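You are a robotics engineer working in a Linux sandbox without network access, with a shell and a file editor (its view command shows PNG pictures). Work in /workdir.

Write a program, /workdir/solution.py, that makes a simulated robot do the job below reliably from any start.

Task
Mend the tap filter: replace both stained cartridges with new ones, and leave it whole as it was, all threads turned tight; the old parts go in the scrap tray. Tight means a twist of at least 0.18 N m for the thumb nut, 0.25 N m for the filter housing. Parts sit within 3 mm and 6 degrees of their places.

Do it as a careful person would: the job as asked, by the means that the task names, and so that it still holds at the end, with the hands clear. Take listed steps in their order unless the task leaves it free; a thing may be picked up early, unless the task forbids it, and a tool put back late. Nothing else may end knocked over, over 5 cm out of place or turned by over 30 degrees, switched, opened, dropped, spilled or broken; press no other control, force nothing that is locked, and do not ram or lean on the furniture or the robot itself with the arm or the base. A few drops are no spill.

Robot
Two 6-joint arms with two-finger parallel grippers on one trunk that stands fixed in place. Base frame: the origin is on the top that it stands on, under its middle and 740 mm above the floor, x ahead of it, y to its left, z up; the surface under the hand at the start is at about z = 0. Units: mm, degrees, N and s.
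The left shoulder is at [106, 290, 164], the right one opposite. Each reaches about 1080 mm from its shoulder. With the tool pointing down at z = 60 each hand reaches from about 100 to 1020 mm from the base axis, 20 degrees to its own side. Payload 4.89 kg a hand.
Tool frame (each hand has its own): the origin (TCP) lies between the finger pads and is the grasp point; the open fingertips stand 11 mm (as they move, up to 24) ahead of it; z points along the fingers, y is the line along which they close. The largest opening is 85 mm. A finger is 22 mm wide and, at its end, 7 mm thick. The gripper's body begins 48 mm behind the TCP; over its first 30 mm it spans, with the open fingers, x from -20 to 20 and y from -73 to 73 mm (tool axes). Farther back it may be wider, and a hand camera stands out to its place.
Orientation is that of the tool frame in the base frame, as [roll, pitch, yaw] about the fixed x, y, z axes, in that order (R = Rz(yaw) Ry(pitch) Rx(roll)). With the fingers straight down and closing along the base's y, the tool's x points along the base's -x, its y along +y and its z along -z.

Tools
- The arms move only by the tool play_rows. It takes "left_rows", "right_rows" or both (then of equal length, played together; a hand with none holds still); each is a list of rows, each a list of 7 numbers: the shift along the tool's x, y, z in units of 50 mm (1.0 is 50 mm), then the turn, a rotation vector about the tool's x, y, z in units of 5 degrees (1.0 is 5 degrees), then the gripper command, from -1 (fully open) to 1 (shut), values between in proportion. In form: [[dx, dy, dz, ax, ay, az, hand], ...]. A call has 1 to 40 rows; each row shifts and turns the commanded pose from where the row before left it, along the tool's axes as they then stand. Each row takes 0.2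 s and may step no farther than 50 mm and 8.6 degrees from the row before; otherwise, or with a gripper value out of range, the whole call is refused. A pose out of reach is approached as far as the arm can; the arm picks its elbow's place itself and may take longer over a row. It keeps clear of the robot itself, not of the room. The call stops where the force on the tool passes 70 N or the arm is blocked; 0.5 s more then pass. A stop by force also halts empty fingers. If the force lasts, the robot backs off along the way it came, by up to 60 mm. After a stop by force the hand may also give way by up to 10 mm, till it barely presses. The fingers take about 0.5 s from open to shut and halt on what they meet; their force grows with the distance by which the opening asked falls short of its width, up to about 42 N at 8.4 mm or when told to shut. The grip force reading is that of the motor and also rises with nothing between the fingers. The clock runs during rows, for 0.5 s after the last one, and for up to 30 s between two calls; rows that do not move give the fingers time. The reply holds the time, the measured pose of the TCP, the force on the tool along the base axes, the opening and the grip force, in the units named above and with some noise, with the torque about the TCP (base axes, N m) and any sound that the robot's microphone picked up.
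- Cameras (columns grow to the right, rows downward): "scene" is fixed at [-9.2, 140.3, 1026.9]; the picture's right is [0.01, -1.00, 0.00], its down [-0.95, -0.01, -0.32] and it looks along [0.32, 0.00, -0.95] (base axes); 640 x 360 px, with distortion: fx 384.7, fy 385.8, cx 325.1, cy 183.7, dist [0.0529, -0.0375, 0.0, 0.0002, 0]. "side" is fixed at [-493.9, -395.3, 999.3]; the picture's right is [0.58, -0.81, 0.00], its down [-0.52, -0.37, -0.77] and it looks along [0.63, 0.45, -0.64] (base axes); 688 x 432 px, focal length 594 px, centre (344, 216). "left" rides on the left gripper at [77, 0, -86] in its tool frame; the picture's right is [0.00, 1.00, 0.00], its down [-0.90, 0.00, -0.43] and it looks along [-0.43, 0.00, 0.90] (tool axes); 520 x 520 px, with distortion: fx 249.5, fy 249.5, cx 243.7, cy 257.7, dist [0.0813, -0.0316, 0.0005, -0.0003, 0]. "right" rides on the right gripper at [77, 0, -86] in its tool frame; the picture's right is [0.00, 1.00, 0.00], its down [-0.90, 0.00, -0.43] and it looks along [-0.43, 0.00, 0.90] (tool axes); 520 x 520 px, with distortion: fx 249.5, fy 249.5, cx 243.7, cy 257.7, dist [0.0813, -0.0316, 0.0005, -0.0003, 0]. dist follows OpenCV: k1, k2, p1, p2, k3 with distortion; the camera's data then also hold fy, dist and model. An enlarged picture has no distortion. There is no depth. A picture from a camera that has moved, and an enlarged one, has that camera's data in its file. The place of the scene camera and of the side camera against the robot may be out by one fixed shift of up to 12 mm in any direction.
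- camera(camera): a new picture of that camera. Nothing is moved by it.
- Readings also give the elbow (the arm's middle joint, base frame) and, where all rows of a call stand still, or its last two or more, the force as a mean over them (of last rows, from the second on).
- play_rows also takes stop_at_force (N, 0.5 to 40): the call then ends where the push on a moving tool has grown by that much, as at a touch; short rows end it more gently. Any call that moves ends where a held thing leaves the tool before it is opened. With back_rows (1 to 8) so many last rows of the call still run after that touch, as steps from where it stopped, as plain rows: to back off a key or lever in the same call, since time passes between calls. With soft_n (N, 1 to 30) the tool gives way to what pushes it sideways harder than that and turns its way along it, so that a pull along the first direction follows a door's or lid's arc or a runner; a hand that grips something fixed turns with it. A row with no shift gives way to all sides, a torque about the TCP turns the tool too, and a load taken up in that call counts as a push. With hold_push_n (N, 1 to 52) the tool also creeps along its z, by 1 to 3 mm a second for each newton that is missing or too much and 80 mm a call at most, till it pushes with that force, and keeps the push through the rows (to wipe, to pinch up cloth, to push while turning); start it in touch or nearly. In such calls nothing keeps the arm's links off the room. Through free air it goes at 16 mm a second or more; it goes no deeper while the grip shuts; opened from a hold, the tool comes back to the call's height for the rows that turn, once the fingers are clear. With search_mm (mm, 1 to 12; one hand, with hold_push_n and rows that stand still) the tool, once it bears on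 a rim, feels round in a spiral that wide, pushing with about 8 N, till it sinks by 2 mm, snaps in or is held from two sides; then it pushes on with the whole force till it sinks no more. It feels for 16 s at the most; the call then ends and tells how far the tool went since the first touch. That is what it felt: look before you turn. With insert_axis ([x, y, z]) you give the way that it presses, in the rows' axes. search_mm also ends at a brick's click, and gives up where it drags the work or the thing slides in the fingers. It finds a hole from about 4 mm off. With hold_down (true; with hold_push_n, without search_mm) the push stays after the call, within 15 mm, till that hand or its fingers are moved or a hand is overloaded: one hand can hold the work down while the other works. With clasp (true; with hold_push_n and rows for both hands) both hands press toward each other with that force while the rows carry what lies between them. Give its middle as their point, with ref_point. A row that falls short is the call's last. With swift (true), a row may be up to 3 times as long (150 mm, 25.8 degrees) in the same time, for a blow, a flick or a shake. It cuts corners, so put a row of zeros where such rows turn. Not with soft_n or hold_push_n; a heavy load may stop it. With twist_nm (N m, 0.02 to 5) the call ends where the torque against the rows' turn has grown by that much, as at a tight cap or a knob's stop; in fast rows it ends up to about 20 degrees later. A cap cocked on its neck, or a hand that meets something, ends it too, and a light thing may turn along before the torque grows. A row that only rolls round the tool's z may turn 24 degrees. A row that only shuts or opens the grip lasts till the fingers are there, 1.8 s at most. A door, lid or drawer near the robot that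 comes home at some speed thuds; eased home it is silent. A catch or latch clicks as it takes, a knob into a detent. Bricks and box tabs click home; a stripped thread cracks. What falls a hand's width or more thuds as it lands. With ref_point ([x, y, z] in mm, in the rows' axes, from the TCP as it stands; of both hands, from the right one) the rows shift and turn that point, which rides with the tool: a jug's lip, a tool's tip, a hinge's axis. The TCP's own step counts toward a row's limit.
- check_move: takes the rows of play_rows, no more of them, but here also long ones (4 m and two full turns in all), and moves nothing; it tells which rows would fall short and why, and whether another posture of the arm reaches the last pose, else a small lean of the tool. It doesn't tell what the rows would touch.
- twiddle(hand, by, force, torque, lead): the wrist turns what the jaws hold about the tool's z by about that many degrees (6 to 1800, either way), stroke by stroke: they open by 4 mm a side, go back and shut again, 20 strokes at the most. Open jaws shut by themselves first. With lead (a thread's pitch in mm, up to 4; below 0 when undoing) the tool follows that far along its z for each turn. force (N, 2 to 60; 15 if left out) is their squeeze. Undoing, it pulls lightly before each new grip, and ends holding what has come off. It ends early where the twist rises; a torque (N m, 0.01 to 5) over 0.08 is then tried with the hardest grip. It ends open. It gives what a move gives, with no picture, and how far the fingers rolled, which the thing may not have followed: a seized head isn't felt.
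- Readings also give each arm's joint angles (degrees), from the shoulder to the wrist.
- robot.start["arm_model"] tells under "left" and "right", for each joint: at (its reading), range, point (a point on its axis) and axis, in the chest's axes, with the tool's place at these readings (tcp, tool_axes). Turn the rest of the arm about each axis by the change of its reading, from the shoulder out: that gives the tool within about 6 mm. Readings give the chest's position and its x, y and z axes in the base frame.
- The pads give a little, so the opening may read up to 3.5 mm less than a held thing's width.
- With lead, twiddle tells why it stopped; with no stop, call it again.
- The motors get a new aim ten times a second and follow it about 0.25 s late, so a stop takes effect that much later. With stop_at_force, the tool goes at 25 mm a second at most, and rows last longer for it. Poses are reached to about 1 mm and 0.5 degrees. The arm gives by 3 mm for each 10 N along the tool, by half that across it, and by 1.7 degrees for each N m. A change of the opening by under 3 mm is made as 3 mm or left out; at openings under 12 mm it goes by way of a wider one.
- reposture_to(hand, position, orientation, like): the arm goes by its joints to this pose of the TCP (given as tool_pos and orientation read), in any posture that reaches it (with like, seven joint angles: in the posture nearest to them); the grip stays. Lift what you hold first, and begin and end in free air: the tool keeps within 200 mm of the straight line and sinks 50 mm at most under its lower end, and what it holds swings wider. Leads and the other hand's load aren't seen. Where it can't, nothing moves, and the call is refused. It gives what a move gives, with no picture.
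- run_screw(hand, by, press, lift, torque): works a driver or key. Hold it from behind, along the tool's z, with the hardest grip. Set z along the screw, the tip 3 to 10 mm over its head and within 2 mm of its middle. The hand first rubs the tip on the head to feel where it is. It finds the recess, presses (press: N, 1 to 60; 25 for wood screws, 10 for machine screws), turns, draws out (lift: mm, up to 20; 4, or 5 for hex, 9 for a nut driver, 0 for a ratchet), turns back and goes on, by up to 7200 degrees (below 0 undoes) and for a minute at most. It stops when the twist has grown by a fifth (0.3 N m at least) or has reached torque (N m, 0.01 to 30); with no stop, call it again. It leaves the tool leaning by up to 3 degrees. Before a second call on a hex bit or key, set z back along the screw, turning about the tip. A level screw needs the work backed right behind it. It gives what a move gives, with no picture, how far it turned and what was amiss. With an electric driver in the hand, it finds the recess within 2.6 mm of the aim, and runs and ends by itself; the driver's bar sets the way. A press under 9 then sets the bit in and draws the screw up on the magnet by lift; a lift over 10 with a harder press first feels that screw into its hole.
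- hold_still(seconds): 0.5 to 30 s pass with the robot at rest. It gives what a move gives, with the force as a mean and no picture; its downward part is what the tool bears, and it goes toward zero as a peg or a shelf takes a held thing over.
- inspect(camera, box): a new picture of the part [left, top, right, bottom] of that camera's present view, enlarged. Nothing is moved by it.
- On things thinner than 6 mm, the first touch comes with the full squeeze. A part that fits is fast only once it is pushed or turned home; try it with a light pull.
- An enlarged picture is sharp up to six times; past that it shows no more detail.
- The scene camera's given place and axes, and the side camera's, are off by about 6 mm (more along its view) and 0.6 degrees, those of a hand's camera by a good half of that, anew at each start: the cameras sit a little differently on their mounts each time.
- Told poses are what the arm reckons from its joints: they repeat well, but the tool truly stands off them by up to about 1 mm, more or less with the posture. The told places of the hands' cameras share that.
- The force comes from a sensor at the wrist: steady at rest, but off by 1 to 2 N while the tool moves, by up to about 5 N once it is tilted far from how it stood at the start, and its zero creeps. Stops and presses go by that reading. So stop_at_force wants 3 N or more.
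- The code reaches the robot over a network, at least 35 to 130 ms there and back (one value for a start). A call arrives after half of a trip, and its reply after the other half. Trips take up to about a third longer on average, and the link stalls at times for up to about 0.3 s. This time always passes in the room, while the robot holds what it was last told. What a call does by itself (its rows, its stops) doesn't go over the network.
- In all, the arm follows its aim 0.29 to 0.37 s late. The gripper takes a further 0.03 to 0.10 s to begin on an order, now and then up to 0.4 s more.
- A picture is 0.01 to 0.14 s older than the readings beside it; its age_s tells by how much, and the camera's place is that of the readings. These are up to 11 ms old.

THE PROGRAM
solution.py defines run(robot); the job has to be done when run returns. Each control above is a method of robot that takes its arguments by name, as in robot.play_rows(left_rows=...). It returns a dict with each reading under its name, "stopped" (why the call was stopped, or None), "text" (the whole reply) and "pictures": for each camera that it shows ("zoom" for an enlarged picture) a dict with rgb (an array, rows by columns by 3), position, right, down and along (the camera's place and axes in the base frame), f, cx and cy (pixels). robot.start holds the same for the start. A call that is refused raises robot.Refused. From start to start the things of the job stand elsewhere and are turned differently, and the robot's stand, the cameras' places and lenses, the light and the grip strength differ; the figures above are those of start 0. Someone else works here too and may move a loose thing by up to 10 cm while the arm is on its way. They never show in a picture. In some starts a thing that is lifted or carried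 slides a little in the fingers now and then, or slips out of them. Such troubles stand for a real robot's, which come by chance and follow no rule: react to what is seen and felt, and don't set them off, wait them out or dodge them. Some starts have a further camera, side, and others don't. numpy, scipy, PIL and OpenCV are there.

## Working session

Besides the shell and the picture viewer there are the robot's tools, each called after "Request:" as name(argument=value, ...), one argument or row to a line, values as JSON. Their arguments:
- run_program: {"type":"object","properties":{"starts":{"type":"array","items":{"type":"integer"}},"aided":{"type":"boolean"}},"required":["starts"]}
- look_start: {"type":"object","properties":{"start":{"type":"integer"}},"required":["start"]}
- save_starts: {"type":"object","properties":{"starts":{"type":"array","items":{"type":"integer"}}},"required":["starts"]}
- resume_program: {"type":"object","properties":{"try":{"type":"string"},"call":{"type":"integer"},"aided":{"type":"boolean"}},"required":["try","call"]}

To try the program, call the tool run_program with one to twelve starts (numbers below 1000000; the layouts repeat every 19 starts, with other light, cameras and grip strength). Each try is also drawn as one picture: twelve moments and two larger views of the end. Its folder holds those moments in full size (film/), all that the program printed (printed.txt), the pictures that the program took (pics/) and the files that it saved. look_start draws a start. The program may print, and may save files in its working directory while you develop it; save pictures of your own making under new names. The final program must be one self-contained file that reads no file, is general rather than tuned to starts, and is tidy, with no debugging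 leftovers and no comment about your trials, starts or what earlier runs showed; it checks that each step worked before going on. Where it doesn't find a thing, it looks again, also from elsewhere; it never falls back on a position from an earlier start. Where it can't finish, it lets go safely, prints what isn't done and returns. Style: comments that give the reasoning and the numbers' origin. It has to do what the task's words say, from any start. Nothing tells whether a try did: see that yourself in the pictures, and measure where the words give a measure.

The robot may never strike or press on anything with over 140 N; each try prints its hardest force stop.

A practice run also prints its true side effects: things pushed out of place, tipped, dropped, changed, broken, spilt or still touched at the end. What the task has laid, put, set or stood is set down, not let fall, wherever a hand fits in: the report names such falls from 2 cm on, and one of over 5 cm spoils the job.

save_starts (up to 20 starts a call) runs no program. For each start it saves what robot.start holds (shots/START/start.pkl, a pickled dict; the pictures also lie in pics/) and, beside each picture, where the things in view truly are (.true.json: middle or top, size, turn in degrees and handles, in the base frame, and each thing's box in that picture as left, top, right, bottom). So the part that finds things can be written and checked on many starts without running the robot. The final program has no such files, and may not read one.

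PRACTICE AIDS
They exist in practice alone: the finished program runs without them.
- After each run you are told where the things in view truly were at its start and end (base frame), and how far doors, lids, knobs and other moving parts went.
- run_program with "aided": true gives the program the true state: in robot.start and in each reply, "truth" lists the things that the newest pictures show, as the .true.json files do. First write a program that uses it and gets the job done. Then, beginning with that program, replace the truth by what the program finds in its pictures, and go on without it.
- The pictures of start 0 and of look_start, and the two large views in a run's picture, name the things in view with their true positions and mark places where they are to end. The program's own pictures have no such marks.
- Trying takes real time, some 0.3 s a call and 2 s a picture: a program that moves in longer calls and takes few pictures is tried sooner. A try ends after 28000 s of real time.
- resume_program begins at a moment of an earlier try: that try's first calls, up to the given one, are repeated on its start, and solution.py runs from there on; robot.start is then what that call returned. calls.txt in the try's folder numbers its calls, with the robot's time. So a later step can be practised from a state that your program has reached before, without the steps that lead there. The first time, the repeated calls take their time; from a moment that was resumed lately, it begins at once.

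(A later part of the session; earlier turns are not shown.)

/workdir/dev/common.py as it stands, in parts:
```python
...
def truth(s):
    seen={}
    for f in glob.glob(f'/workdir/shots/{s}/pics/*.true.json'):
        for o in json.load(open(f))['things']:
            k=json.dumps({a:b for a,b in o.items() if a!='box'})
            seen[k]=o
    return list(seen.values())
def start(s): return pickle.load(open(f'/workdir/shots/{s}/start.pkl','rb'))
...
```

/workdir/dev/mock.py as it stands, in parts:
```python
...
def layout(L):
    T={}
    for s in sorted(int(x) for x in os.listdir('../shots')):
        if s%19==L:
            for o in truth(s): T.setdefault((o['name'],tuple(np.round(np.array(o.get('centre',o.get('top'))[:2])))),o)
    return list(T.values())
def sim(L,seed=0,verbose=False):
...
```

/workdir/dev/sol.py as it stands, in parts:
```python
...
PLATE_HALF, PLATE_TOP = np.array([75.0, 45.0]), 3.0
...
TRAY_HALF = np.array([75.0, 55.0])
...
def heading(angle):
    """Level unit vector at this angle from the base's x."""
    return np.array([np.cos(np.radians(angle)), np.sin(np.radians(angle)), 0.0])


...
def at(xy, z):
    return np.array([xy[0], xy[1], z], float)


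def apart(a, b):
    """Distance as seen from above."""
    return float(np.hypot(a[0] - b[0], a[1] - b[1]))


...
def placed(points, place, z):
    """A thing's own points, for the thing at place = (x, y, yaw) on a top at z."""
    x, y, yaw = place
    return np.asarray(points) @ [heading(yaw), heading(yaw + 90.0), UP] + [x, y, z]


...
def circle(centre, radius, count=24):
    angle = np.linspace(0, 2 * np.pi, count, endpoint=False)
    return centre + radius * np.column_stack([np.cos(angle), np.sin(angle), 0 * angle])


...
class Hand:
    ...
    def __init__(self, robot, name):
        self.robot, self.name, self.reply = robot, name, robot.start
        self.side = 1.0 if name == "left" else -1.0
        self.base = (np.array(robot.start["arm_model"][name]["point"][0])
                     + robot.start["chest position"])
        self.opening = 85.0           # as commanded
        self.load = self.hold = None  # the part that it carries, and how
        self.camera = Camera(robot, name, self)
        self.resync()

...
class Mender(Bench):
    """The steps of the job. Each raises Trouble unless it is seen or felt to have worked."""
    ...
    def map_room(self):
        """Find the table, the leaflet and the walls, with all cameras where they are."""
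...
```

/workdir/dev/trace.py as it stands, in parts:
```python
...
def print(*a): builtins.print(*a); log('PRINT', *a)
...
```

Request:
run_program(
  starts=[163,164,165,166,167,168,169,170,171,172,173,174],
)

```text
start 163: the program ran to its end; ended at 766 s after 423 calls; force stops 0; side effects: none; picture: runs/027_start163/film.png
truly, at the start (base frame, mm): bowl seal middle [343.0, 130.0, 29.0], turned -98.0 degrees; sediment cartridge middle [333.0, -2.0, -1.0], turned -63.0 degrees; carbon cartridge middle [343.0, 130.0, 66.0], turned -98.0 degrees; sediment cartridge middle [257.0, -31.0, -1.0], turned -112.0 degrees; resin cartridge middle [343.0, 130.0, 100.0], turned -98.0 degrees; filter housing middle [343.0, 130.0, 83.0], turned -98.0 degrees; stained cartridge middle [343.0, 130.0, 49.0], turned -98.0 degrees; stained cartridge middle [343.0, 130.0, 83.0], turned -98.0 degrees; scrap top [181.0, 157.0, -5.0], turned 112.0 degrees; leaflet middle [559.0, 0.0, 123.0], turned -103.0 degrees; scrap tray middle [181.0, 157.0, 5.0], turned 112.0 degrees
truly, at the end (base frame, mm): bowl seal middle [343.0, 130.0, 29.0], turned -98.0 degrees; sediment cartridge middle [344.0, 129.0, 83.0], turned -68.0 degrees; carbon cartridge middle [343.0, 129.0, 66.0], turned -98.0 degrees; sediment cartridge middle [343.0, 129.0, 49.0], turned -112.0 degrees; resin cartridge middle [343.0, 131.0, 100.0], turned -118.0 degrees; filter housing middle [343.0, 130.0, 83.0], turned 91.0 degrees; stained cartridge middle [170.0, 184.0, 3.0], turned 111.0 degrees; stained cartridge middle [191.0, 130.0, 3.0], turned -139.0 degrees; scrap top [181.0, 157.0, -5.0], turned 112.0 degrees; leaflet middle [559.0, 0.0, 123.0], turned -103.0 degrees
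The nut is tightened to 0.3 N m.
The housing is tightened to 0.4 N m.
The filter is mended, and the old cartridges lie in the tray.

start 164: the program ran to its end; ended at 802 s after 421 calls; force stops 0; side effects: none; picture: runs/027_start164/film.png
truly, at the start (base frame, mm): bowl seal middle [252.0, 172.0, 30.0], turned -76.0 degrees; sediment cartridge middle [145.0, 112.0, 1.0], turned 50.0 degrees; carbon cartridge middle [252.0, 172.0, 67.0], turned -76.0 degrees; sediment cartridge middle [317.0, 52.0, 1.0], turned -19.0 degrees; resin cartridge middle [252.0, 172.0, 101.0], turned -76.0 degrees; filter housing middle [252.0, 172.0, 84.0], turned -76.0 degrees; stained cartridge middle [252.0, 172.0, 51.0], turned -76.0 degrees; stained cartridge middle [252.0, 172.0, 84.0], turned -76.0 degrees; scrap top [158.0, -130.0, -4.0], turned 150.0 degrees; leaflet middle [525.0, 361.0, 125.0], turned -89.0 degrees
truly, at the end (base frame, mm): bowl seal middle [252.0, 172.0, 30.0], turned -76.0 degrees; sediment cartridge middle [253.0, 171.0, 84.0], turned 50.0 degrees; carbon cartridge middle [252.0, 171.0, 68.0], turned -71.0 degrees; sediment cartridge middle [252.0, 173.0, 51.0], turned -20.0 degrees; resin cartridge middle [253.0, 172.0, 101.0], turned -86.0 degrees; filter housing middle [252.0, 172.0, 84.0], turned 85.0 degrees; stained cartridge middle [135.0, -114.0, 5.0], turned -84.0 degrees; stained cartridge middle [181.0, -142.0, 5.0], turned -97.0 degrees; scrap top [158.0, -130.0, -4.0], turned 150.0 degrees
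The nut is tightened to 0.3 N m.
The housing is tightened to 0.4 N m.
The filter is mended, and the old cartridges lie in the tray.

start 165: the program ran to its end; ended at 747 s after 422 calls; force stops 0; side effects: none; picture: runs/027_start165/film.png
truly, at the start (base frame, mm): sediment cartridge middle [-11.0, -126.0, 7.0], turned -7.0 degrees; carbon cartridge middle [101.0, -118.0, 74.0], turned 121.0 degrees; sediment cartridge middle [209.0, -62.0, 7.0], turned -21.0 degrees; resin cartridge middle [101.0, -118.0, 108.0], turned 121.0 degrees; filter housing middle [101.0, -118.0, 91.0], turned 121.0 degrees; stained cartridge middle [101.0, -118.0, 57.0], turned 121.0 degrees; stained cartridge middle [101.0, -118.0, 91.0], turned 121.0 degrees; scrap top [215.0, 169.0, 2.0], turned 149.0 degrees
truly, at the end (base frame, mm): bowl seal middle [101.0, -118.0, 36.0], turned 121.0 degrees; sediment cartridge middle [101.0, -118.0, 57.0], turned -27.0 degrees; carbon cartridge middle [102.0, -118.0, 74.0], turned 130.0 degrees; sediment cartridge middle [102.0, -117.0, 91.0], turned -22.0 degrees; resin cartridge middle [102.0, -118.0, 108.0], turned 121.0 degrees; thumb nut middle [101.0, -118.0, 124.0], turned -101.0 degrees; filter housing middle [101.0, -118.0, 91.0], turned -50.0 degrees; stained cartridge middle [190.0, 183.0, 11.0], turned 13.0 degrees; stained cartridge middle [243.0, 150.0, 11.0], turned 151.0 degrees; scrap top [215.0, 169.0, 2.0], turned 149.0 degrees
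Trouble with the nut: it is not where it was last seen
The nut is tightened to 0.3 N m.
The housing is tightened to 0.4 N m.
The filter is mended, and the old cartridges lie in the tray.

start 166: the program ran to its end; ended at 757 s after 416 calls; force stops 0; side effects: none; picture: runs/027_start166/film.png
truly, at the start (base frame, mm): bowl seal middle [269.0, 92.0, 29.0], turned -78.0 degrees; sediment cartridge middle [127.0, -127.0, -1.0], turned 118.0 degrees; carbon cartridge middle [269.0, 92.0, 66.0], turned -78.0 degrees; sediment cartridge middle [161.0, 116.0, -1.0], turned -26.0 degrees; resin cartridge middle [269.0, 92.0, 100.0], turned -78.0 degrees; filter housing middle [269.0, 92.0, 83.0], turned -78.0 degrees; stained cartridge middle [269.0, 92.0, 49.0], turned -78.0 degrees; stained cartridge middle [269.0, 92.0, 83.0], turned -78.0 degrees; scrap top [319.0, -126.0, -5.0], turned 74.0 degrees; leaflet middle [542.0, 265.0, 123.0], turned -65.0 degrees; scrap tray middle [319.0, -126.0, 5.0], turned 74.0 degrees
truly, at the end (base frame, mm): bowl seal middle [269.0, 92.0, 29.0], turned -78.0 degrees; sediment cartridge middle [269.0, 93.0, 49.0], turned 123.0 degrees; carbon cartridge middle [269.0, 93.0, 66.0], turned -78.0 degrees; sediment cartridge middle [269.0, 93.0, 83.0], turned -25.0 degrees; resin cartridge middle [269.0, 92.0, 100.0], turned -77.0 degrees; filter housing middle [269.0, 92.0, 83.0], turned 86.0 degrees; stained cartridge middle [328.0, -99.0, 3.0], turned -108.0 degrees; stained cartridge middle [306.0, -156.0, 3.0], turned -176.0 degrees; scrap top [319.0, -126.0, -5.0], turned 74.0 degrees; leaflet middle [542.0, 265.0, 123.0], turned -65.0 degrees; scrap tray middle [319.0, -126.0, 5.0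], turned 74.0 degrees
The nut is tightened to 0.3 N m.
The housing is tightened to 0.4 N m.
The filter is mended, and the old cartridges lie in the tray.

start 167: the program ran to its end; ended at 753 s after 415 calls; force stops 0; side effects: none; picture: runs/027_start167/film.png
truly, at the start (base frame, mm): bowl seal middle [295.0, 204.0, 34.0], turned -81.0 degrees; sediment cartridge middle [86.0, 11.0, 4.0], turned 165.0 degrees; carbon cartridge middle [295.0, 204.0, 71.0], turned -81.0 degrees; sediment cartridge middle [384.0, 70.0, 4.0], turned 65.0 degrees; resin cartridge middle [295.0, 204.0, 105.0], turned -81.0 degrees; filter housing middle [295.0, 204.0, 88.0], turned -81.0 degrees; stained cartridge middle [295.0, 204.0, 54.0], turned -81.0 degrees; stained cartridge middle [295.0, 204.0, 88.0], turned -81.0 degrees; scrap top [445.0, -59.0, 0.0], turned -48.0 degrees; leaflet middle [553.0, 331.0, 128.0], turned -94.0 degrees; scrap tray middle [445.0, -59.0, 10.0], turned -48.0 degrees
truly, at the end (base frame, mm): bowl seal middle [295.0, 204.0, 34.0], turned -81.0 degrees; sediment cartridge middle [295.0, 203.0, 88.0], turned 165.0 degrees; carbon cartridge middle [295.0, 204.0, 71.0], turned -81.0 degrees; sediment cartridge middle [296.0, 204.0, 54.0], turned 125.0 degrees; resin cartridge middle [295.0, 204.0, 105.0], turned -81.0 degrees; filter housing middle [295.0, 204.0, 88.0], turned 95.0 degrees; stained cartridge middle [427.0, -38.0, 8.0], turned -162.0 degrees; stained cartridge middle [462.0, -82.0, 8.0], turned -111.0 degrees; scrap top [445.0, -59.0, 0.0], turned -48.0 degrees; leaflet middle [553.0, 331.0, 128.0], turned -94.0 degrees; scrap tray middle [445.0, -59.0, 10.0], turned -48.0 degrees
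The nut is tightened to 0.3 N m.
The housing is tightened to 0.4 N m.
The filter is mended, and the old cartridges lie in the tray.

start 168: the program ran to its end; ended at 777 s after 430 calls; force stops 0; side effects: none; picture: runs/027_start168/film.png
truly, at the start (base frame, mm): bowl seal middle [212.0, 96.0, 28.0], turned -103.0 degrees; sediment cartridge middle [291.0, 32.0, -1.0], turned -84.0 degrees; carbon cartridge middle [212.0, 96.0, 66.0], turned -103.0 degrees; sediment cartridge middle [81.0, -40.0, -1.0], turned -21.0 degrees; resin cartridge middle [212.0, 96.0, 100.0], turned -103.0 degrees; filter housing middle [212.0, 96.0, 82.0], turned -103.0 degrees; stained cartridge middle [212.0, 96.0, 49.0], turned -103.0 degrees; stained cartridge middle [212.0, 96.0, 83.0], turned -103.0 degrees; scrap top [230.0, -95.0, -6.0], turned -94.0 degrees; leaflet middle [461.0, -69.0, 123.0], turned -98.0 degrees
truly, at the end (base frame, mm): bowl seal middle [212.0, 96.0, 28.0], turned -103.0 degrees; sediment cartridge middle [212.0, 96.0, 83.0], turned -72.0 degrees; carbon cartridge middle [212.0, 96.0, 66.0], turned -104.0 degrees; sediment cartridge middle [212.0, 96.0, 49.0], turned -12.0 degrees; resin cartridge middle [212.0, 96.0, 100.0], turned -103.0 degrees; filter housing middle [212.0, 96.0, 82.0], turned -4.0 degrees; stained cartridge middle [234.0, -67.0, 3.0], turned -112.0 degrees; stained cartridge middle [226.0, -123.0, 3.0], turned 176.0 degrees; scrap top [231.0, -95.0, -6.0], turned -94.0 degrees; leaflet middle [461.0, -69.0, 123.0], turned -98.0 degrees
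Trouble with the new cartridge: it is not where it was last seen
The nut is tightened to 0.3 N m.
The housing is tightened to 0.4 N m.
The filter is mended, and the old cartridges lie in the tray.

start 169: the program ran to its end; ended at 764 s after 408 calls; force stops 0; side effects: none; picture: runs/027_start169/film.png
truly, at the start (base frame, mm): bowl seal middle [277.0, 170.0, 33.0], turned -77.0 degrees; sediment cartridge middle [198.0, 19.0, 3.0], turned 20.0 degrees; carbon cartridge middle [277.0, 170.0, 70.0], turned -77.0 degrees; sediment cartridge middle [64.0, -123.0, 3.0], turned -59.0 degrees; resin cartridge middle [277.0, 170.0, 104.0], turned -77.0 degrees; filter housing middle [277.0, 170.0, 87.0], turned -77.0 degrees; stained cartridge middle [277.0, 170.0, 53.0], turned -77.0 degrees; stained cartridge middle [277.0, 170.0, 87.0], turned -77.0 degrees; scrap top [305.0, -122.0, -1.0], turned -67.0 degrees; leaflet middle [579.0, 101.0, 127.0], turned -87.0 degrees; scrap tray middle [305.0, -122.0, 9.0], turned -67.0 degrees
truly, at the end (base frame, mm): bowl seal middle [277.0, 170.0, 33.0], turned -77.0 degrees; sediment cartridge middle [277.0, 171.0, 53.0], turned 70.0 degrees; carbon cartridge middle [277.0, 171.0, 70.0], turned -81.0 degrees; sediment cartridge middle [277.0, 171.0, 87.0], turned -60.0 degrees; resin cartridge middle [276.0, 171.0, 104.0], turned -58.0 degrees; filter housing middle [277.0, 170.0, 87.0], turned 109.0 degrees; stained cartridge middle [295.0, -95.0, 7.0], turned -137.0 degrees; stained cartridge middle [315.0, -148.0, 7.0], turned -148.0 degrees; scrap top [305.0, -122.0, -1.0], turned -67.0 degrees; leaflet middle [579.0, 101.0, 127.0], turned -87.0 degrees; scrap tray middle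 [305.0, -122.0, 9.0], turned -67.0 degrees
The nut is tightened to 0.3 N m.
The housing is tightened to 0.4 N m.
The filter is mended, and the old cartridges lie in the tray.

start 170: the program ran to its end; ended at 741 s after 415 calls; force stops 0; side effects: none; picture: runs/027_start170/film.png
truly, at the start (base frame, mm): bowl seal middle [259.0, 99.0, 29.0], turned -102.0 degrees; sediment cartridge middle [98.0, -39.0, -1.0], turned 87.0 degrees; carbon cartridge middle [259.0, 99.0, 66.0], turned -102.0 degrees; sediment cartridge middle [102.0, -169.0, -1.0], turned 19.0 degrees; resin cartridge middle [259.0, 99.0, 100.0], turned -102.0 degrees; filter housing middle [259.0, 99.0, 83.0], turned -102.0 degrees; stained cartridge middle [259.0, 99.0, 49.0], turned -102.0 degrees; stained cartridge middle [259.0, 99.0, 83.0], turned -102.0 degrees; scrap top [304.0, -118.0, -5.0], turned -109.0 degrees; leaflet middle [609.0, 113.0, 123.0], turned -115.0 degrees; scrap tray middle [304.0, -118.0, 5.0], turned -109.0 degrees
truly, at the end (base frame, mm): bowl seal middle [259.0, 99.0, 29.0], turned -102.0 degrees; sediment cartridge middle [260.0, 99.0, 83.0], turned 87.0 degrees; carbon cartridge middle [260.0, 99.0, 66.0], turned -100.0 degrees; sediment cartridge middle [260.0, 99.0, 49.0], turned 21.0 degrees; resin cartridge middle [259.0, 99.0, 100.0], turned -102.0 degrees; filter housing middle [259.0, 99.0, 83.0], turned 34.0 degrees; stained cartridge middle [316.0, -90.0, 3.0], turned -131.0 degrees; stained cartridge middle [292.0, -144.0, 3.0], turned 168.0 degrees; scrap top [304.0, -118.0, -5.0], turned -109.0 degrees; leaflet middle [609.0, 113.0, 123.0], turned -115.0 degrees
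The nut is tightened to 0.3 N m.
The housing is tightened to 0.4 N m.
The filter is mended, and the old cartridges lie in the tray.

start 171: the program ran to its end; ended at 779 s after 557 calls; force stops 0; side effects: none; picture: runs/027_start171/film.png
truly, at the start (base frame, mm): bowl seal middle [219.0, 102.0, 36.0], turned -94.0 degrees; sediment cartridge middle [113.0, 87.0, 6.0], turned 104.0 degrees; carbon cartridge middle [219.0, 102.0, 73.0], turned -94.0 degrees; sediment cartridge middle [135.0, -195.0, 6.0], turned 90.0 degrees; resin cartridge middle [219.0, 102.0, 107.0], turned -94.0 degrees; filter housing middle [219.0, 102.0, 90.0], turned -94.0 degrees; stained cartridge middle [219.0, 102.0, 56.0], turned -94.0 degrees; stained cartridge middle [219.0, 102.0, 90.0], turned -94.0 degrees; scrap top [314.0, -93.0, 2.0], turned 61.0 degrees; leaflet middle [567.0, 207.0, 130.0], turned -100.0 degrees; scrap tray middle [314.0, -93.0, 12.0], turned 61.0 degrees
truly, at the end (base frame, mm): bowl seal middle [219.0, 102.0, 36.0], turned -94.0 degrees; sediment cartridge middle [219.0, 102.0, 56.0], turned 134.0 degrees; carbon cartridge middle [220.0, 102.0, 73.0], turned -93.0 degrees; sediment cartridge middle [219.0, 102.0, 90.0], turned 90.0 degrees; resin cartridge middle [219.0, 102.0, 107.0], turned -94.0 degrees; filter housing middle [219.0, 102.0, 90.0], turned 43.0 degrees; stained cartridge middle [329.0, -71.0, 10.0], turned -124.0 degrees; stained cartridge middle [297.0, -117.0, 10.0], turned 156.0 degrees; scrap top [314.0, -93.0, 2.0], turned 61.0 degrees; scrap tray middle [314.0, -93.0, 12.0], turned 61.0 degrees
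The nut is tightened to 0.3 N m.
The housing is tightened to 0.4 N m.
The filter is mended, and the old cartridges lie in the tray.

start 172: the program ran to its end; ended at 764 s after 439 calls; force stops 0; side effects: none; picture: runs/027_start172/film.png
truly, at the start (base frame, mm): bowl seal middle [314.0, 100.0, 34.0], turned -98.0 degrees; sediment cartridge middle [111.0, -89.0, 5.0], turned 46.0 degrees; carbon cartridge middle [314.0, 100.0, 71.0], turned -98.0 degrees; sediment cartridge middle [219.0, 170.0, 5.0], turned 42.0 degrees; resin cartridge middle [314.0, 100.0, 105.0], turned -98.0 degrees; filter housing middle [314.0, 100.0, 88.0], turned -98.0 degrees; stained cartridge middle [314.0, 100.0, 55.0], turned -98.0 degrees; stained cartridge middle [314.0, 100.0, 88.0], turned -98.0 degrees; scrap top [292.0, -127.0, 0.0], turned -95.0 degrees; leaflet middle [594.0, -5.0, 129.0], turned -108.0 degrees; scrap tray middle [292.0, -127.0, 10.0], turned -95.0 degrees
truly, at the end (base frame, mm): bowl seal middle [314.0, 100.0, 34.0], turned -98.0 degrees; sediment cartridge middle [313.0, 100.0, 55.0], turned 47.0 degrees; carbon cartridge middle [313.0, 101.0, 72.0], turned -89.0 degrees; sediment cartridge middle [313.0, 100.0, 88.0], turned 42.0 degrees; resin cartridge middle [314.0, 100.0, 105.0], turned -100.0 degrees; filter housing middle [314.0, 100.0, 88.0], turned 80.0 degrees; stained cartridge middle [296.0, -97.0, 9.0], turned -140.0 degrees; stained cartridge middle [290.0, -156.0, 9.0], turned -158.0 degrees; scrap top [292.0, -127.0, 0.0], turned -95.0 degrees; leaflet middle [594.0, -5.0, 129.0], turned -108.0 degrees
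Trouble with the resin cartridge: stopped in row 6 (right hand): the held thing left the tool; the commanded pose is now the measured one
The nut is tightened to 0.3 N m.
Trouble with the housing: stopped in row 8 (right hand): the held thing left the tool; the commanded pose is now the measured one
The housing is tightened to 0.4 N m.
The filter is mended, and the old cartridges lie in the tray.

start 173: the program ran to its end; ended at 740 s after 419 calls; force stops 0; side effects: none; picture: runs/027_start173/film.png
truly, at the start (base frame, mm): sediment cartridge middle [134.0, 105.0, 4.0], turned -165.0 degrees; carbon cartridge middle [226.0, 141.0, 71.0], turned -78.0 degrees; sediment cartridge middle [180.0, -20.0, 4.0], turned 147.0 degrees; resin cartridge middle [226.0, 141.0, 105.0], turned -78.0 degrees; filter housing middle [226.0, 141.0, 88.0], turned -78.0 degrees; stained cartridge middle [226.0, 141.0, 54.0], turned -78.0 degrees; stained cartridge middle [226.0, 141.0, 88.0], turned -78.0 degrees; scrap top [326.0, -154.0, -1.0], turned -88.0 degrees; leaflet middle [545.0, 83.0, 128.0], turned -83.0 degrees; scrap tray middle [326.0, -154.0, 9.0], turned -88.0 degrees
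truly, at the end (base frame, mm): bowl seal middle [226.0, 141.0, 33.0], turned -78.0 degrees; sediment cartridge middle [225.0, 141.0, 88.0], turned -165.0 degrees; carbon cartridge middle [225.0, 140.0, 71.0], turned -78.0 degrees; sediment cartridge middle [225.0, 141.0, 54.0], turned 107.0 degrees; resin cartridge middle [226.0, 140.0, 105.0], turned -79.0 degrees; filter housing middle [226.0, 141.0, 88.0], turned 108.0 degrees; stained cartridge middle [328.0, -124.0, 8.0], turned -119.0 degrees; stained cartridge middle [323.0, -182.0, 8.0], turned -159.0 degrees; scrap top [326.0, -154.0, -1.0], turned -88.0 degrees; leaflet middle [545.0, 83.0, 128.0], turned -83.0 degrees; scrap tray middle [326.0, -154.0, 9.0], turned -88.0 degrees
The nut is tightened to 0.3 N m.
Trouble with the housing: it is not where it was last seen
The housing is tightened to 0.4 N m.
The filter is mended, and the old cartridges lie in the tray.

start 174: the program ran to its end; ended at 758 s after 413 calls; force stops 0; side effects: none; picture: runs/027_start174/film.png
truly, at the start (base frame, mm): bowl seal middle [286.0, 161.0, 36.0], turned -120.0 degrees; sediment cartridge middle [127.0, 184.0, 6.0], turned 169.0 degrees; carbon cartridge middle [286.0, 161.0, 73.0], turned -120.0 degrees; sediment cartridge middle [150.0, 43.0, 6.0], turned 91.0 degrees; resin cartridge middle [286.0, 161.0, 107.0], turned -120.0 degrees; thumb nut middle [286.0, 161.0, 123.0], turned -120.0 degrees; filter housing middle [286.0, 161.0, 90.0], turned -120.0 degrees; stained cartridge middle [286.0, 161.0, 56.0], turned -120.0 degrees; stained cartridge middle [286.0, 161.0, 90.0], turned -120.0 degrees; scrap top [233.0, -140.0, 2.0], turned 2.0 degrees; leaflet middle [527.0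, 144.0, 130.0], turned -136.0 degrees
truly, at the end (base frame, mm): bowl seal middle [286.0, 161.0, 36.0], turned -120.0 degrees; sediment cartridge middle [286.0, 162.0, 56.0], turned 169.0 degrees; carbon cartridge middle [287.0, 162.0, 73.0], turned -111.0 degrees; sediment cartridge middle [287.0, 162.0, 90.0], turned 93.0 degrees; resin cartridge middle [287.0, 162.0, 107.0], turned -128.0 degrees; thumb nut middle [286.0, 161.0, 123.0], turned 44.0 degrees; filter housing middle [286.0, 161.0, 90.0], turned 60.0 degrees; stained cartridge middle [263.0, -138.0, 10.0], turned -110.0 degrees; stained cartridge middle [201.0, -138.0, 10.0], turned -123.0 degrees; scrap top [233.0, -140.0, 2.0], turned 2.0 degrees; leaflet middle [527.0, 144.0, 130.0], turned -136.0 degrees
The nut is tightened to 0.3 N m.
The housing is tightened to 0.4 N m.
The filter is mended, and the old cartridges lie in the tray.
```

```bash
cd /workdir; grep -n -B3 -A8 "PRINT Trouble" runs/027_start172/out.txt | cut -c1-170; echo; grep -E "TEXT|STOP" runs/027_start168/out.txt | cut -c1-200; echo; grep -B2 -A10 "PRINT Trouble" runs/027_start168/out.txt | cut -c1-170; echo; awk '{print $NF}' runs/027_start171/calls.txt | sort | uniq -c; grep -c CHECK runs/027_start171/out.txt; grep -E "travel.*False" runs/027_start171/out.txt | head -40 | cut -c1-100
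```

```text
52-  239.8    measure right resin [312.9 100.5  96.6] -> [312.5 100.4  96.6] d=[-0.5 -0.1  0. ] q=0.76 face=1.00 ways=2 held=False call=146 
53-  243.6    feel right ([312.9 100.5 122.3] y366 t0) 5.00 -> False  [312.7 100.5 123.1]
54-  246.8     STOP play_rows stopped in row 6 (right hand): the held thing left the tool; the commanded pose is now the measured one
55:  246.8  PRINT Trouble with the resin cartridge: stopped in row 6 (right hand): the held thing left the tool; the commanded pose is now the measured one
56-  246.8  let_go 
57-  250.9   feel right ([313.  100.6 193.6] y366 t0) 20.00 -> False  [312.6 100.5 193.2]
58-  252.1  find  resin cartridge
59-  252.1   measure right resin [312.9 100.5  96.6] -> [312.  101.   96.6] d=[-0.9  0.5  0. ] q=0.80 face=1.00 ways=2 held=False call=155 
60-  252.1  tray [ 289.4 -124.9   85.4]
61-  252.1  remove  resin cartridge
62-  252.1   take  right resin cartridge [hold0,hold30]
63-  255.7    travel  right ([312.9 100.5 170.8] y366 t0) -> True  
--
190-  647.3    measure right housing [431.6 213.9  -4.4] -> [431.4 214.   -4.4] d=[-0.2  0.1  0. ] q=0.89 face=1.00 ways=2 held=True call=387 
191-  651.3   lower_on_rod  right housing
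192-  653.6     STOP play_rows stopped in row 8 (right hand): the held thing left the tool; the commanded pose is now the measured one
193:  653.6  PRINT Trouble with the housing: stopped in row 8 (right hand): the held thing left the tool; the commanded pose is now the measured one
194-  653.6  let_go 
195-  655.9  find  housing
196-  655.9   measure right housing [312.9 100.5  41.6] -> None  
197-  655.9   measure right housing [430.  212.5  -4.4] -> [430.8 214.1  -4.4] d=[0.8 1.6 0. ] q=1.00 face=1.00 ways=2 held=False call=395 
198-  655.9  tray [ 289.7 -123.1   84.9]
199-  655.9  fit  housing
200-  655.9   take  right housing [hold0]
201-  659.9    travel  right ([430.8 214.1 154.8] y219 t0) -> True  

  657.8    TEXT ['fingers rolled: 246.0', 'strokes: 4', 'stopped: the twist at the wrist rose to the torque asked for']
  657.8    STOP twiddle the twist at the wrist rose to the torque asked for
  765.2    TEXT ['fingers rolled: 200.0', 'strokes: 4', 'stopped: the twist at the wrist rose to the torque asked for']
  765.2    STOP twiddle the twist at the wrist rose to the torque asked for

  382.5    travel  right ([ 88.3 -39.9  66.6] y184 t30) -> True  
  382.5    measure right new [ 82.2 -40.4 -10.1] -> None d=[-16.3  15.    0. ] q=0.14 face=0.92 ways=2 held=False call=232 
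  382.5  PRINT Trouble with the new cartridge: it is not where it was last seen
  382.5  let_go 
  389.8   feel right ([ 88.3 -39.9 187.9] y184 t30) 20.00 -> False  [ 89.6 -40.3 187.4]
  390.9  find  new cartridge
  390.9   measure right new [212.3  95.6  39.9] -> None d=[-6.5 -6.3  0. ] q=0.20 face=0.96 ways=2 held=False call=237 
  390.9   measure right new [125.    2.5 -10.1] -> [124.8   2.6 -10.1] d=[-0.2  0.1  0. ] q=0.93 face=1.00 ways=2 held=False call=238 
  390.9  tray [230.9 -94.2  86.5]
  390.9  fit  new cartridge
  390.9   take  right new cartridge [hold30]
  396.7    travel  right ([130.8   2.   66.6] y174 t30) -> True  
  396.7    measure right new [124.8   2.6 -10.1] -> [124.6   2.1 -10.1] d=[-0.2 -0.5  0. ] q=1.00 face=1.00 ways=2 held=False call=243 

     29 camera
    173 check_move
     60 inspect
    293 play_rows
      2 twiddle
128
  458.8    travel  right ([ 139.3 -194.3   71.6] y314 t0) -> False  
  458.8    travel  right ([ 139.3 -194.3   71.6] y294 t0) -> False  
  458.8    travel  right ([ 139.3 -194.3   71.6] y334 t0) -> False  
  458.8    travel  right ([ 139.3 -194.3   71.6] y274 t0) -> False  
  458.8    travel  right ([ 139.3 -194.3   71.6] y354 t0) -> False  
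  458.8    travel  right ([ 139.3 -194.3   71.6] y374 t0) -> False  
  458.8    travel  right ([ 139.3 -194.3   71.6] y254 t0) -> False  
  458.8    travel  right ([ 139.3 -194.3   71.6] y234 t0) -> False  
  458.8    travel  right ([ 139.3 -194.3   71.6] y214 t0) -> False  
  458.8    travel  right ([ 139.3 -194.3   71.6] y194 t0) -> False  
  458.8    travel  right ([ 139.3 -194.3   71.6] y174 t0) -> False  
  458.8    travel  right ([ 139.3 -194.3   71.6] y154 t0) -> False  
  458.8    travel  right ([ 139.3 -194.3   71.6] y134 t0) -> False  
  458.8    travel  right ([ 139.3 -194.3   71.6] y114 t0) -> False  
  458.8    travel  right ([ 139.3 -194.3   71.6] y94 t0) -> False  
  458.8    travel  right ([ 139.3 -194.3   71.6] y74 t0) -> False  
  470.2    travel  right ([ 134.6 -195.5   71.6] y314 t0) -> False  
  470.2    travel  right ([ 134.6 -195.5   71.6] y334 t0) -> False  
  470.2    travel  right ([ 134.6 -195.5   71.6] y294 t0) -> False  
  470.2    travel  right ([ 134.6 -195.5   71.6] y354 t0) -> False  
  470.2    travel  right ([ 134.6 -195.5   71.6] y274 t0) -> False  
  470.2    travel  right ([ 134.6 -195.5   71.6] y374 t0) -> False  
  470.2    travel  right ([ 134.6 -195.5   71.6] y254 t0) -> False  
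  470.2    travel  right ([ 134.6 -195.5   71.6] y234 t0) -> False  
  470.2    travel  right ([ 134.6 -195.5   71.6] y214 t0) -> False  
  470.2    travel  right ([ 134.6 -195.5   71.6] y194 t0) -> False  
  470.2    travel  right ([ 134.6 -195.5   71.6] y174 t0) -> False  
  470.2    travel  right ([ 134.6 -195.5   71.6] y154 t0) -> False  
  470.2    travel  right ([ 134.6 -195.5   71.6] y134 t0) -> False  
  470.2    travel  right ([ 134.6 -195.5   71.6] y114 t0) -> False  
  470.2    travel  right ([ 134.6 -195.5   71.6] y94 t0) -> False  
  470.2    travel  right ([ 134.6 -195.5   71.6] y74 t0) -> False  
```

View /workdir/runs/027_start172/film.png

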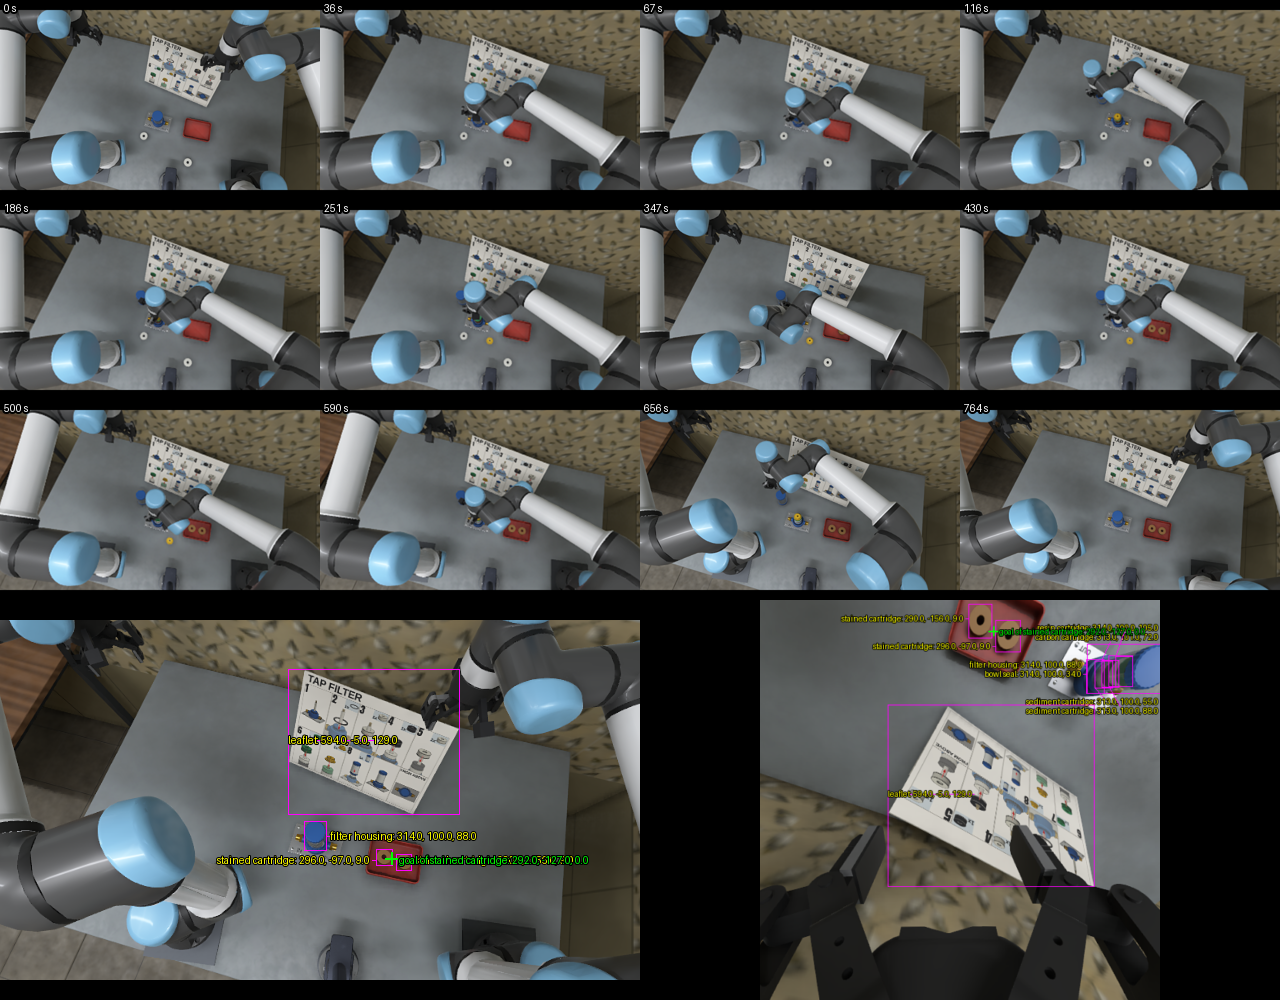

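```bash
cd /workdir; grep -A7 "lay_in_tray" runs/027_start168/out.txt | cut -c1-170; grep -E "^ *[0-9.]+ +tray" runs/027_start168/out.txt | tr -s ' ' | tr '\n' ';'
```

```text
  296.0   lay_in_tray  right
  302.3    travel  right ([ 226.7 -123.7   89.6] y304 t0) -> True  
  302.3    tray [231.1 -95.8  86.1]
  307.5    feel right ([ 226.7 -123.7   13.6] y304 t0) 4.00 10.00 -> True  [ 226.5 -123.8   19.9]
  311.0    measure right stained [ 226.7 -123.7   -6.1] -> [ 226.  -123.    -6.1] d=[-0.8  0.7  0. ] q=0.97 face=1.00 ways=2 held=False call=186 
  315.2  travel  right ([212.3  95.6 168.6] y304 t0) -> True  
  315.2  measure right carbon [212.3  95.6  56.9] -> [211.9  95.7  56.9] d=[-0.4  0.1  0. ] q=0.71 face=0.85 ways=2 held=False call=190 
  315.2  tray [230.9 -93.   85.6]
--
  361.6   lay_in_tray  right
  366.9    travel  right ([233.8 -59.8  92.1] y264 t30) -> True  
  366.9    tray [231. -95.  87.]
  372.7    feel right ([233.8 -59.8  16.1] y264 t30) 4.00 10.00 -> True  [234.5 -59.8  29.1]
  376.2    measure right stained [233.1 -65.8  -6.1] -> [233.9 -66.4  -6.1] d=[ 0.8 -0.5  0. ] q=1.00 face=1.00 ways=2 held=False call=228 
  376.2  tray [231.2 -93.5  85.5]
  376.2  fit  new cartridge
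  376.2   take  right new cartridge [hold30]
 58.6 tray [228.6 -93.7 86.3]; 58.6 tray [230.8 -92.8 85.6]; 134.5 tray None; 252.3 tray [231.2 -92.8 86. ]; 284.5 tray [230.9 -93. 85.5]; 302.3 tray [231.1 -95.8 86.1]; 315.2 tray [230.9 -93. 85.6]; 347.7 tray [230.9 -90.6 86. ]; 366.9 tray [231. -95. 87.]; 376.2 tray [231.2 -93.5 85.5]; 390.9 tray [230.9 -94.2 86.5]; 425.9 tray [230.9 -93. 85.6]; 459.8 tray [231. -92.9 85.6]; 492.8 tray [230.9 -93. 85.6]; 524.4 tray [231. -93.2 85.5]; 661.1 tray [230.9 -93. 85.5]; 773.9 tray [231. -92.9 85.6];
```

```bash
cd /workdir/dev; cat mock.py; grep -h CHECK ../runs/02[127]*/out.txt | sed 's/^ *[0-9.]* *//; s/[0-9]\+/N/g' | sort | uniq -c | sort -rn | head -8 | cut -c1-200; grep -c CHECK ../runs/02[127]*/out.txt | grep -v ':0' | tr '\n' ' '
```

```text
"""Planning-only mock: perception from truth, motion without physics."""
import sol,sys,types,time,os
from sol import *
from common import *
np.set_printoptions(precision=0,suppress=True,linewidth=190)
def layout(L):
    T={}
    for s in sorted(int(x) for x in os.listdir('../shots')):
        if s%19==L:
            for o in truth(s): T.setdefault((o['name'],tuple(np.round(np.array(o.get('centre',o.get('top'))[:2])))),o)
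    return list(T.values())
def sim(L,seed=0,verbose=False):
    rng=np.random.default_rng(seed+100*L)
    st=dict(start(L)); T=layout(L); g=lambda n:[o for o in T if o['name']==n]; log=[]; rows=[0]
    rb=types.SimpleNamespace(start=st,camera=lambda camera:st,Refused=KeyError)
    def play(h,poses,**k):
        rows[0]+=len(poses)+3; h.aim=poses[-1]; h.sent=h.aim.p,h.aim.axes
        h.reply=dict(h.reply); h.reply[h.name+'_tool_pos']=h.aim.p; h.reply[h.name+'_orientation']=Rotation.from_matrix(h.aim.axes).as_euler('xyz',degrees=True); return False
    def feel(h,pose,force,speed=25.):
        if speed<=10 and pose.p[2]<h.aim.p[2]: play(h,steps(h.aim,pose.raised(5),speed*.2,2)); return True
        play(h,steps(h.aim,pose,speed*.2,2)); return False
    Hand.play=play; Hand.feel=feel; Hand.can_follow=lambda *a:True; Hand.holds=lambda *a:True
    Camera.measure=lambda c,kind,foot,*a,**k:foot
    M=Mender(rb); M.map_room(); M.park(M.helper); M.park(M.worker)
    M.axis=at(g('filter housing')[0]['centre'],-5); f=M.axis+UP*40; H=Part('housing',f,f); M.parts.append(H)
    M.park(M.helper); M.park(M.worker); e=M.ease(M.helper,H),M.ease(M.worker,H)
    if e[0]>e[1]: M.worker,M.helper=M.helper,M.worker
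    M.plate=np.array([*M.axis[:2],g('filter housing')[0]['yaw']]); o=g('scrap')[0]; M.tray=np.array([*o['top'][:2],o['yaw']])
    log.append(f'L{L}/{seed} {M.worker.name} ease {e[0]:.0f} {e[1]:.0f} park {M.helper.aim.p[:2]}')
    N=[at(o['centre'],-5) for o in g('sediment cartridge')]; N=[N[0],max(N,key=lambda n:apart(n,N[0]))]
    if seed:
        for i in range(2):
            while rng.random()<0.7:
                n=N[i]+heading(rng.uniform(0,360))*rng.uniform(40,100)
                pts=np.vstack([M.things(),circle(np.zeros(3),47),circle(N[1-i],21),circle(M.worker.base,110),circle(M.helper.base,110)])
                if np.hypot(*(pts-n)[:,:2].T).min()>36 and not inside(n,M.tray,TRAY_HALF) and not inside(n,M.plate,PLATE_HALF+21): N[i]=n; break
    def find(part): part.foot,part.lost=N.pop(),False
    M.survey=lambda:H; M.find=find; M.refresh=M.find_tray=M.look=M.without_known=lambda *a:None
    Camera.zoom=lambda *a:None; sol.face_share=lambda v,k,f:float(k==['stained','carbon','stained','resin'][round((f[2]-M.z-50)/17)])
    def uns(h,p): lo,hi=M.roll_range(h); p.turns=0; log.append(f'roll{hi-lo:.0f}') if hi-lo<320 else 0
    def scr(h,p): M.roll_range(h); p.turns=p.thread.turns; p.foot=p.seat
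    M.unscrew=uns; M.screw=scr
    tk=M.take
    def take(h,p,holds):
        f=p.foot; r=tk(h,p,holds)
        if not r or h is M.helper or verbose: log.append(f'[{h.name} {p.kind} {f[:2]} {r and h.hold.tilt}]')
        return r
    def persist(step,p):
        if seed and step.__name__=='fit' and p.kind!='new' and rng.random()<0.5:
            while True:
                n=p.foot+heading(rng.uniform(0,360))*rng.uniform(40,100)
                pts=np.vstack([M.things(p),circle(np.zeros(3),47),circle(M.worker.base,110),circle(M.helper.base,110)])
                if np.hypot(*(pts-n)[:,:2].T).min()>p.shape.radius+15 and not inside(n,M.tray,TRAY_HALF) and not inside(n,M.plate,PLATE_HALF+p.shape.radius): p.foot=n; break
        step(p)
    M.take=take; M.persist=persist
    try: M.mend(); log.append(f'OK {rows[0]*.2:.0f}s')
    except Trouble as t: log.append(f'FAIL {t} {M.to_do[0]}')
    return ' '.join(log),M
def job(a): return sim(*a)[0]
if __name__=='__main__':
    from multiprocessing import Pool
    seeds=eval(sys.argv[1]); Ls=eval(sys.argv[2]) if len(sys.argv)>2 else range(19)
    with Pool(2) as p:
        for r in p.imap(job,[(L,s) for L in Ls for s in seeds]):
            if 'FAIL' in r or len(seeds)==1 or len(Ls)==1: print(r)
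def why(M,h,pose,**k):
    ob=M.obstacles(h,**k); b=h.balls(pose); c,r=b[:,:3],b[:,3]
    out=[]
    for n,d in [('things',ob.tree.query(c)[0]),('robot',(cdist(c,ob.balls[:,:3])-ob.balls[:,3]).min(1))]+[(f'wall{i}',w[1]-c@w[0]) for i,w in enumerate(M.walls)]:
        i=(d-r).argmin()
        if (d-r)[i]<40: out.append(f'{n} {(d-r)[i]:.0f} {b[i]}')
    print(h.name,pose.p,round(pose.yaw),out)
    249 CHECK right hand would fall short: row N (row N: the arm would meet the robot's body; short by N.N mm and N.N degrees; no clear posture reaches the last po
      2 CHECK right hand would fall short: row N, N, N, N, N, N (row N: the arm would meet the robot's body; short by N.N mm and N.N degrees; no clear posture rea
      2 CHECK right hand would fall short: row N, N, N, N (row N: the arm would meet the robot's body; short by N.N mm and N.N degrees; no clear posture reaches t
      1 CHECK right hand would fall short: row N, N, N, N, N (row N: the arm would meet the robot's body; short by N.N mm and N.N degrees; no clear posture reaches 
      1 CHECK right hand would fall short: row N, N, N, N, N (row N: the arm would meet the robot's body; short by N.N mm and N.N degrees; no clear posture reaches
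      1 CHECK right hand would fall short: row N, N, N (row N: the arm would meet the robot's body; short by N.N mm and N.N degrees; no clear posture reaches the la
../runs/022_start152/out.txt:128 ../runs/027_start171/out.txt:128 
```

```bash
cd /workdir/dev; cat > t39.py <<'EOF'
from common import *
for s in range(19):
    T=truth(s); o=[]
    for n in ('filter housing','sediment cartridge','scrap','leaflet'):
        for t in T:
            if t['name']==n:
                p=t.get('middle',t.get('top')); o.append(f"{n[:3]}({p[0]:.0f},{p[1]:.0f},{t.get('turn',t.get('turned',0)) or 0:.0f})")
    st=start(s)
    print(s,*o,'side' in st['pictures'],np.round(st['left_tool_pos']),np.round(st['right_tool_pos']))
EOF
python t39.py
```

```text
Traceback (most recent call last):
  File "/workdir/dev/t39.py", line 7, in <module>
    p=t.get('middle',t.get('top')); o.append(f"{n[:3]}({p[0]:.0f},{p[1]:.0f},{t.get('turn',t.get('turned',0)) or 0:.0f})")
                                                        ~^^^
TypeError: 'NoneType' object is not subscriptable
```

```bash
cd /workdir/dev; cat > t39.py <<'EOF'
from mock import *
out=[]
for s in range(19):
    T=layout(s); o=[]
    for n in ('filter housing','sediment cartridge','scrap','leaflet'):
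        seen=[]
        for t in T:
            if t['name']==n:
                p=t.get('centre',t.get('top'))
                if any(apart(p,q)<10 for q in seen): continue
                seen.append(p); o.append(f"{n[:1]}({p[0]:.0f},{p[1]:.0f}"+(f",{t['yaw']:.0f})" if n[:2]!='se' else ')'))
    st=dict(start(s)); rb=types.SimpleNamespace(start=st,camera=lambda camera:st,Refused=KeyError)
    M=Mender(rb); M.map_room(); out.append((M.table,M.leaflet))
    print(s,*o,'T',M.table,np.round(st['left_tool_pos']),np.round(st['right_tool_pos']))
pickle.dump(out,open('rooms.pkl','wb'))
EOF
python t39.py
```

```text
0 f(219,102,-94) s(113,87) s(135,-195) s(314,-93,61) l(567,207,-100) T [257.  98. 356.] [514. 439. 324.] [ 547. -124.  337.]
1 f(314,100,-98) s(111,-89) s(219,170) s(292,-127,-95) l(594,-5,-108) T [354.  92. 352.] [524. 418. 367.] [ 464. -102.  396.]
2 f(226,141,-78) s(134,105) s(180,-20) s(326,-154,-88) l(545,83,-83) T [274. 152.  10.] [546. 505. 375.] [471. -59. 411.]
3 f(286,161,-120) s(127,184) s(150,43) s(233,-140,2) l(527,144,-136) T [304. 125. 330.] [601. 467. 344.] [471. -60. 386.]
4 f(284,240,-82) s(165,186) s(284,113) s(177,-51,-142) l(505,363,-91) T [305. 254.   8.] [408. 512. 366.] [ 513. -282.  366.]
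5 f(274,110,-101) s(117,17) s(148,115) s(207,-137,-91) l(530,-52,-89) T [316.  85. 350.] [429. 360. 366.] [ 459. -120.  387.]
6 f(271,163,-105) s(188,-5) s(418,116) s(137,-157,106) l(586,105,-99) T [312. 140. 344.] [457. 514. 374.] [559. -42. 371.]
7 f(321,85,-99) s(91,59) s(212,162) s(343,-107,-77) l(645,116,-115) T [354.  68. 350.] [502. 250. 390.] [ 537. -161.  331.]
8 f(317,44,-97) s(96,-82) s(258,-125) s(374,-234,-123) l(640,143,-107) T [368.  50. 352.] [458. 124. 413.] [ 511. -232.  408.]
9 f(350,158,-90) s(176,-105) s(216,116) s(396,-63,153) l(671,219,-83) T [390. 170.   0.] [440. 346. 384.] [466. -88. 406.]
10 f(243,116,-77) s(158,6) s(100,123) s(324,-90,-84) l(541,272,-85) T [281. 129.  14.] [405. 389. 422.] [ 548. -118.  318.]
11 f(343,130,-98) s(333,-2) s(257,-31) s(181,157,112) l(559,0,-103) T [378. 119. 352.] [478. 576. 397.] [474. -27. 392.]
12 f(252,172,-76) s(145,112) s(317,52) s(158,-130,150) l(525,361,-89) T [286. 192.  14.] [468. 436. 406.] [388.  -9. 368.]
13 f(101,-118,121) s(-11,-126) s(209,-62) s(215,169,149) T [  44. -136.  210.] [385. -45. 350.] [ 467. -484.  350.]
14 f(269,92,-78) s(127,-127) s(161,116) s(319,-126,74) l(542,265,-65) T [299. 109.  12.] [610. 413. 375.] [ 549. -115.  350.]
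15 f(295,204,-81) s(86,11) s(384,70) s(445,-59,-48) l(553,331,-94) T [333. 223.  10.] [532. 599. 350.] [474. -24. 412.]
16 f(212,96,-103) s(291,32) s(81,-40) s(230,-95,-94) l(461,-69,-98) T [258.  84. 348.] [509. 420. 343.] [387. -20. 379.]
17 f(277,170,-77) s(198,19) s(64,-123) s(305,-122,-67) l(579,101,-87) T [327. 192.  14.] [472. 411. 354.] [558. -62. 336.]
18 f(259,99,-102) s(98,-39) s(102,-169) s(304,-118,-109) l(609,113,-115) T [302.  95. 348.] [453. 332. 364.] [ 541. -149.  369.]
```

```bash
cd /workdir/dev; cat > mock2.py <<'EOF'
"""Planning-only mock on made-up layouts."""
import mock,sol,sys
from mock import *
def make(seed):
    rng=np.random.default_rng(seed); u=rng.uniform
    st=start(seed%19); bases=[np.array(st['arm_model'][h]['point'][0])+st['chest position'] for h in('left','right')]
    while True:
        odd=seed%5==0
        f=np.array([u(90,380),u(-200,260),0]) if odd else np.array([u(200,370),u(20,260),0])
        ty=u(0,360) if odd else u(-32,25)
        table=np.r_[(f+40*heading(ty)+u(-20,20)*heading(ty+90))[:2],ty]
        ly=ty+u(-20,20); mid=placed([(u(215,290),u(-190,190),0)],table,0)[0]; leaf=np.r_[(mid-80*heading(ly))[:2],ly]
        plate=np.r_[f[:2],ty-90]
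        def rect(pl,h,o=(0,0)): return placed([(x+o[0],y+o[1],0) for x in np.linspace(-h[0],h[0],15) for y in np.linspace(-h[1],h[1],21)],pl,0)
        occ=[circle(np.zeros(3),47),circle(np.zeros(3),20)]+[circle(at(b,0),r) for b in bases for r in(40,80,115)]
        def free(p,gap): return cdist(p[:,:2],np.vstack(occ)[:,:2]).min()>gap
        ok=True
        for p,gap in ((rect(plate,PLATE_HALF),30),(rect(leaf,(96,210),(96,0)),40)):
            ok&=free(p,gap); occ.append(p)
        if cdist(occ[-1][:,:2],np.array(bases)[:,:2]).min()<230 or min(apart(f,b) for b in bases)<250: ok=False
        if not ok: continue
        def put(shape,gap):
            for _ in range(200):
                pl=np.r_[placed([(u(-260,110),u(-330,90),0)],table,0)[0][:2],u(0,180)]
                p=shape(pl)
                if free(p,gap) and pl[0]>-20 and min(apart(pl,b) for b in bases)>215: occ.append(p); return pl
        tray=put(lambda pl:rect(pl,TRAY_HALF),20); N=[put(lambda pl:circle(at(pl,0),21),24) for _ in range(2)]
        if tray is None or any(n is None for n in N): continue
        return table,leaf,[dict(name='filter housing',centre=f,yaw=plate[2]),dict(name='scrap',top=tray,yaw=tray[2])]+[dict(name='sediment cartridge',centre=n) for n in N]
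def sim2(seed,verbose=False):
    table,leaf,T=make(seed); mock.layout=lambda L:T
    sol.see_table=lambda *a:table.copy(); sol.see_leaflet=lambda *a:leaf
    head=f"{seed} T{table} l{leaf} "+' '.join(str(o.get('centre',o.get('top'))[:2]) for o in T)
    try: r,M=sim(seed%19,0,verbose)
    except Trouble as t: r,M=f'FAIL early {t}',None
    return head+' '+r,M
def job2(s): return sim2(s)[0]
if __name__=='__main__':
    from multiprocessing import Pool
    n=0
    with Pool(2) as p:
        for r in p.imap(job2,eval(sys.argv[1])):
            n+=1
            if 'FAIL' in r: print(r,flush=True)
    print(n,'done')
EOF
time OMP_NUM_THREADS=1 timeout 560 python mock2.py "range(1,81)"
```

```text
60 T[ 215. -156.   20.] l[330.  53.  34.] [ 184. -188.] [ 371. -275.] [ 315. -461.] [260. -51.] L3/0 left ease 27 25 park [ 510. -160.] roll245 roll245 FAIL there is no free place for it take the stained cartridges out
63 T[333. 244. -21.] l[461. 160. -33.] [295. 258.] [152. 110.] [371. 113.] [454. 268.] L6/0 right ease 25 28 park [580. 420.] FAIL there is no free place for it open the filter
80 done
real	6m4.331s
user	11m56.854s
sys	0m0.561s
```

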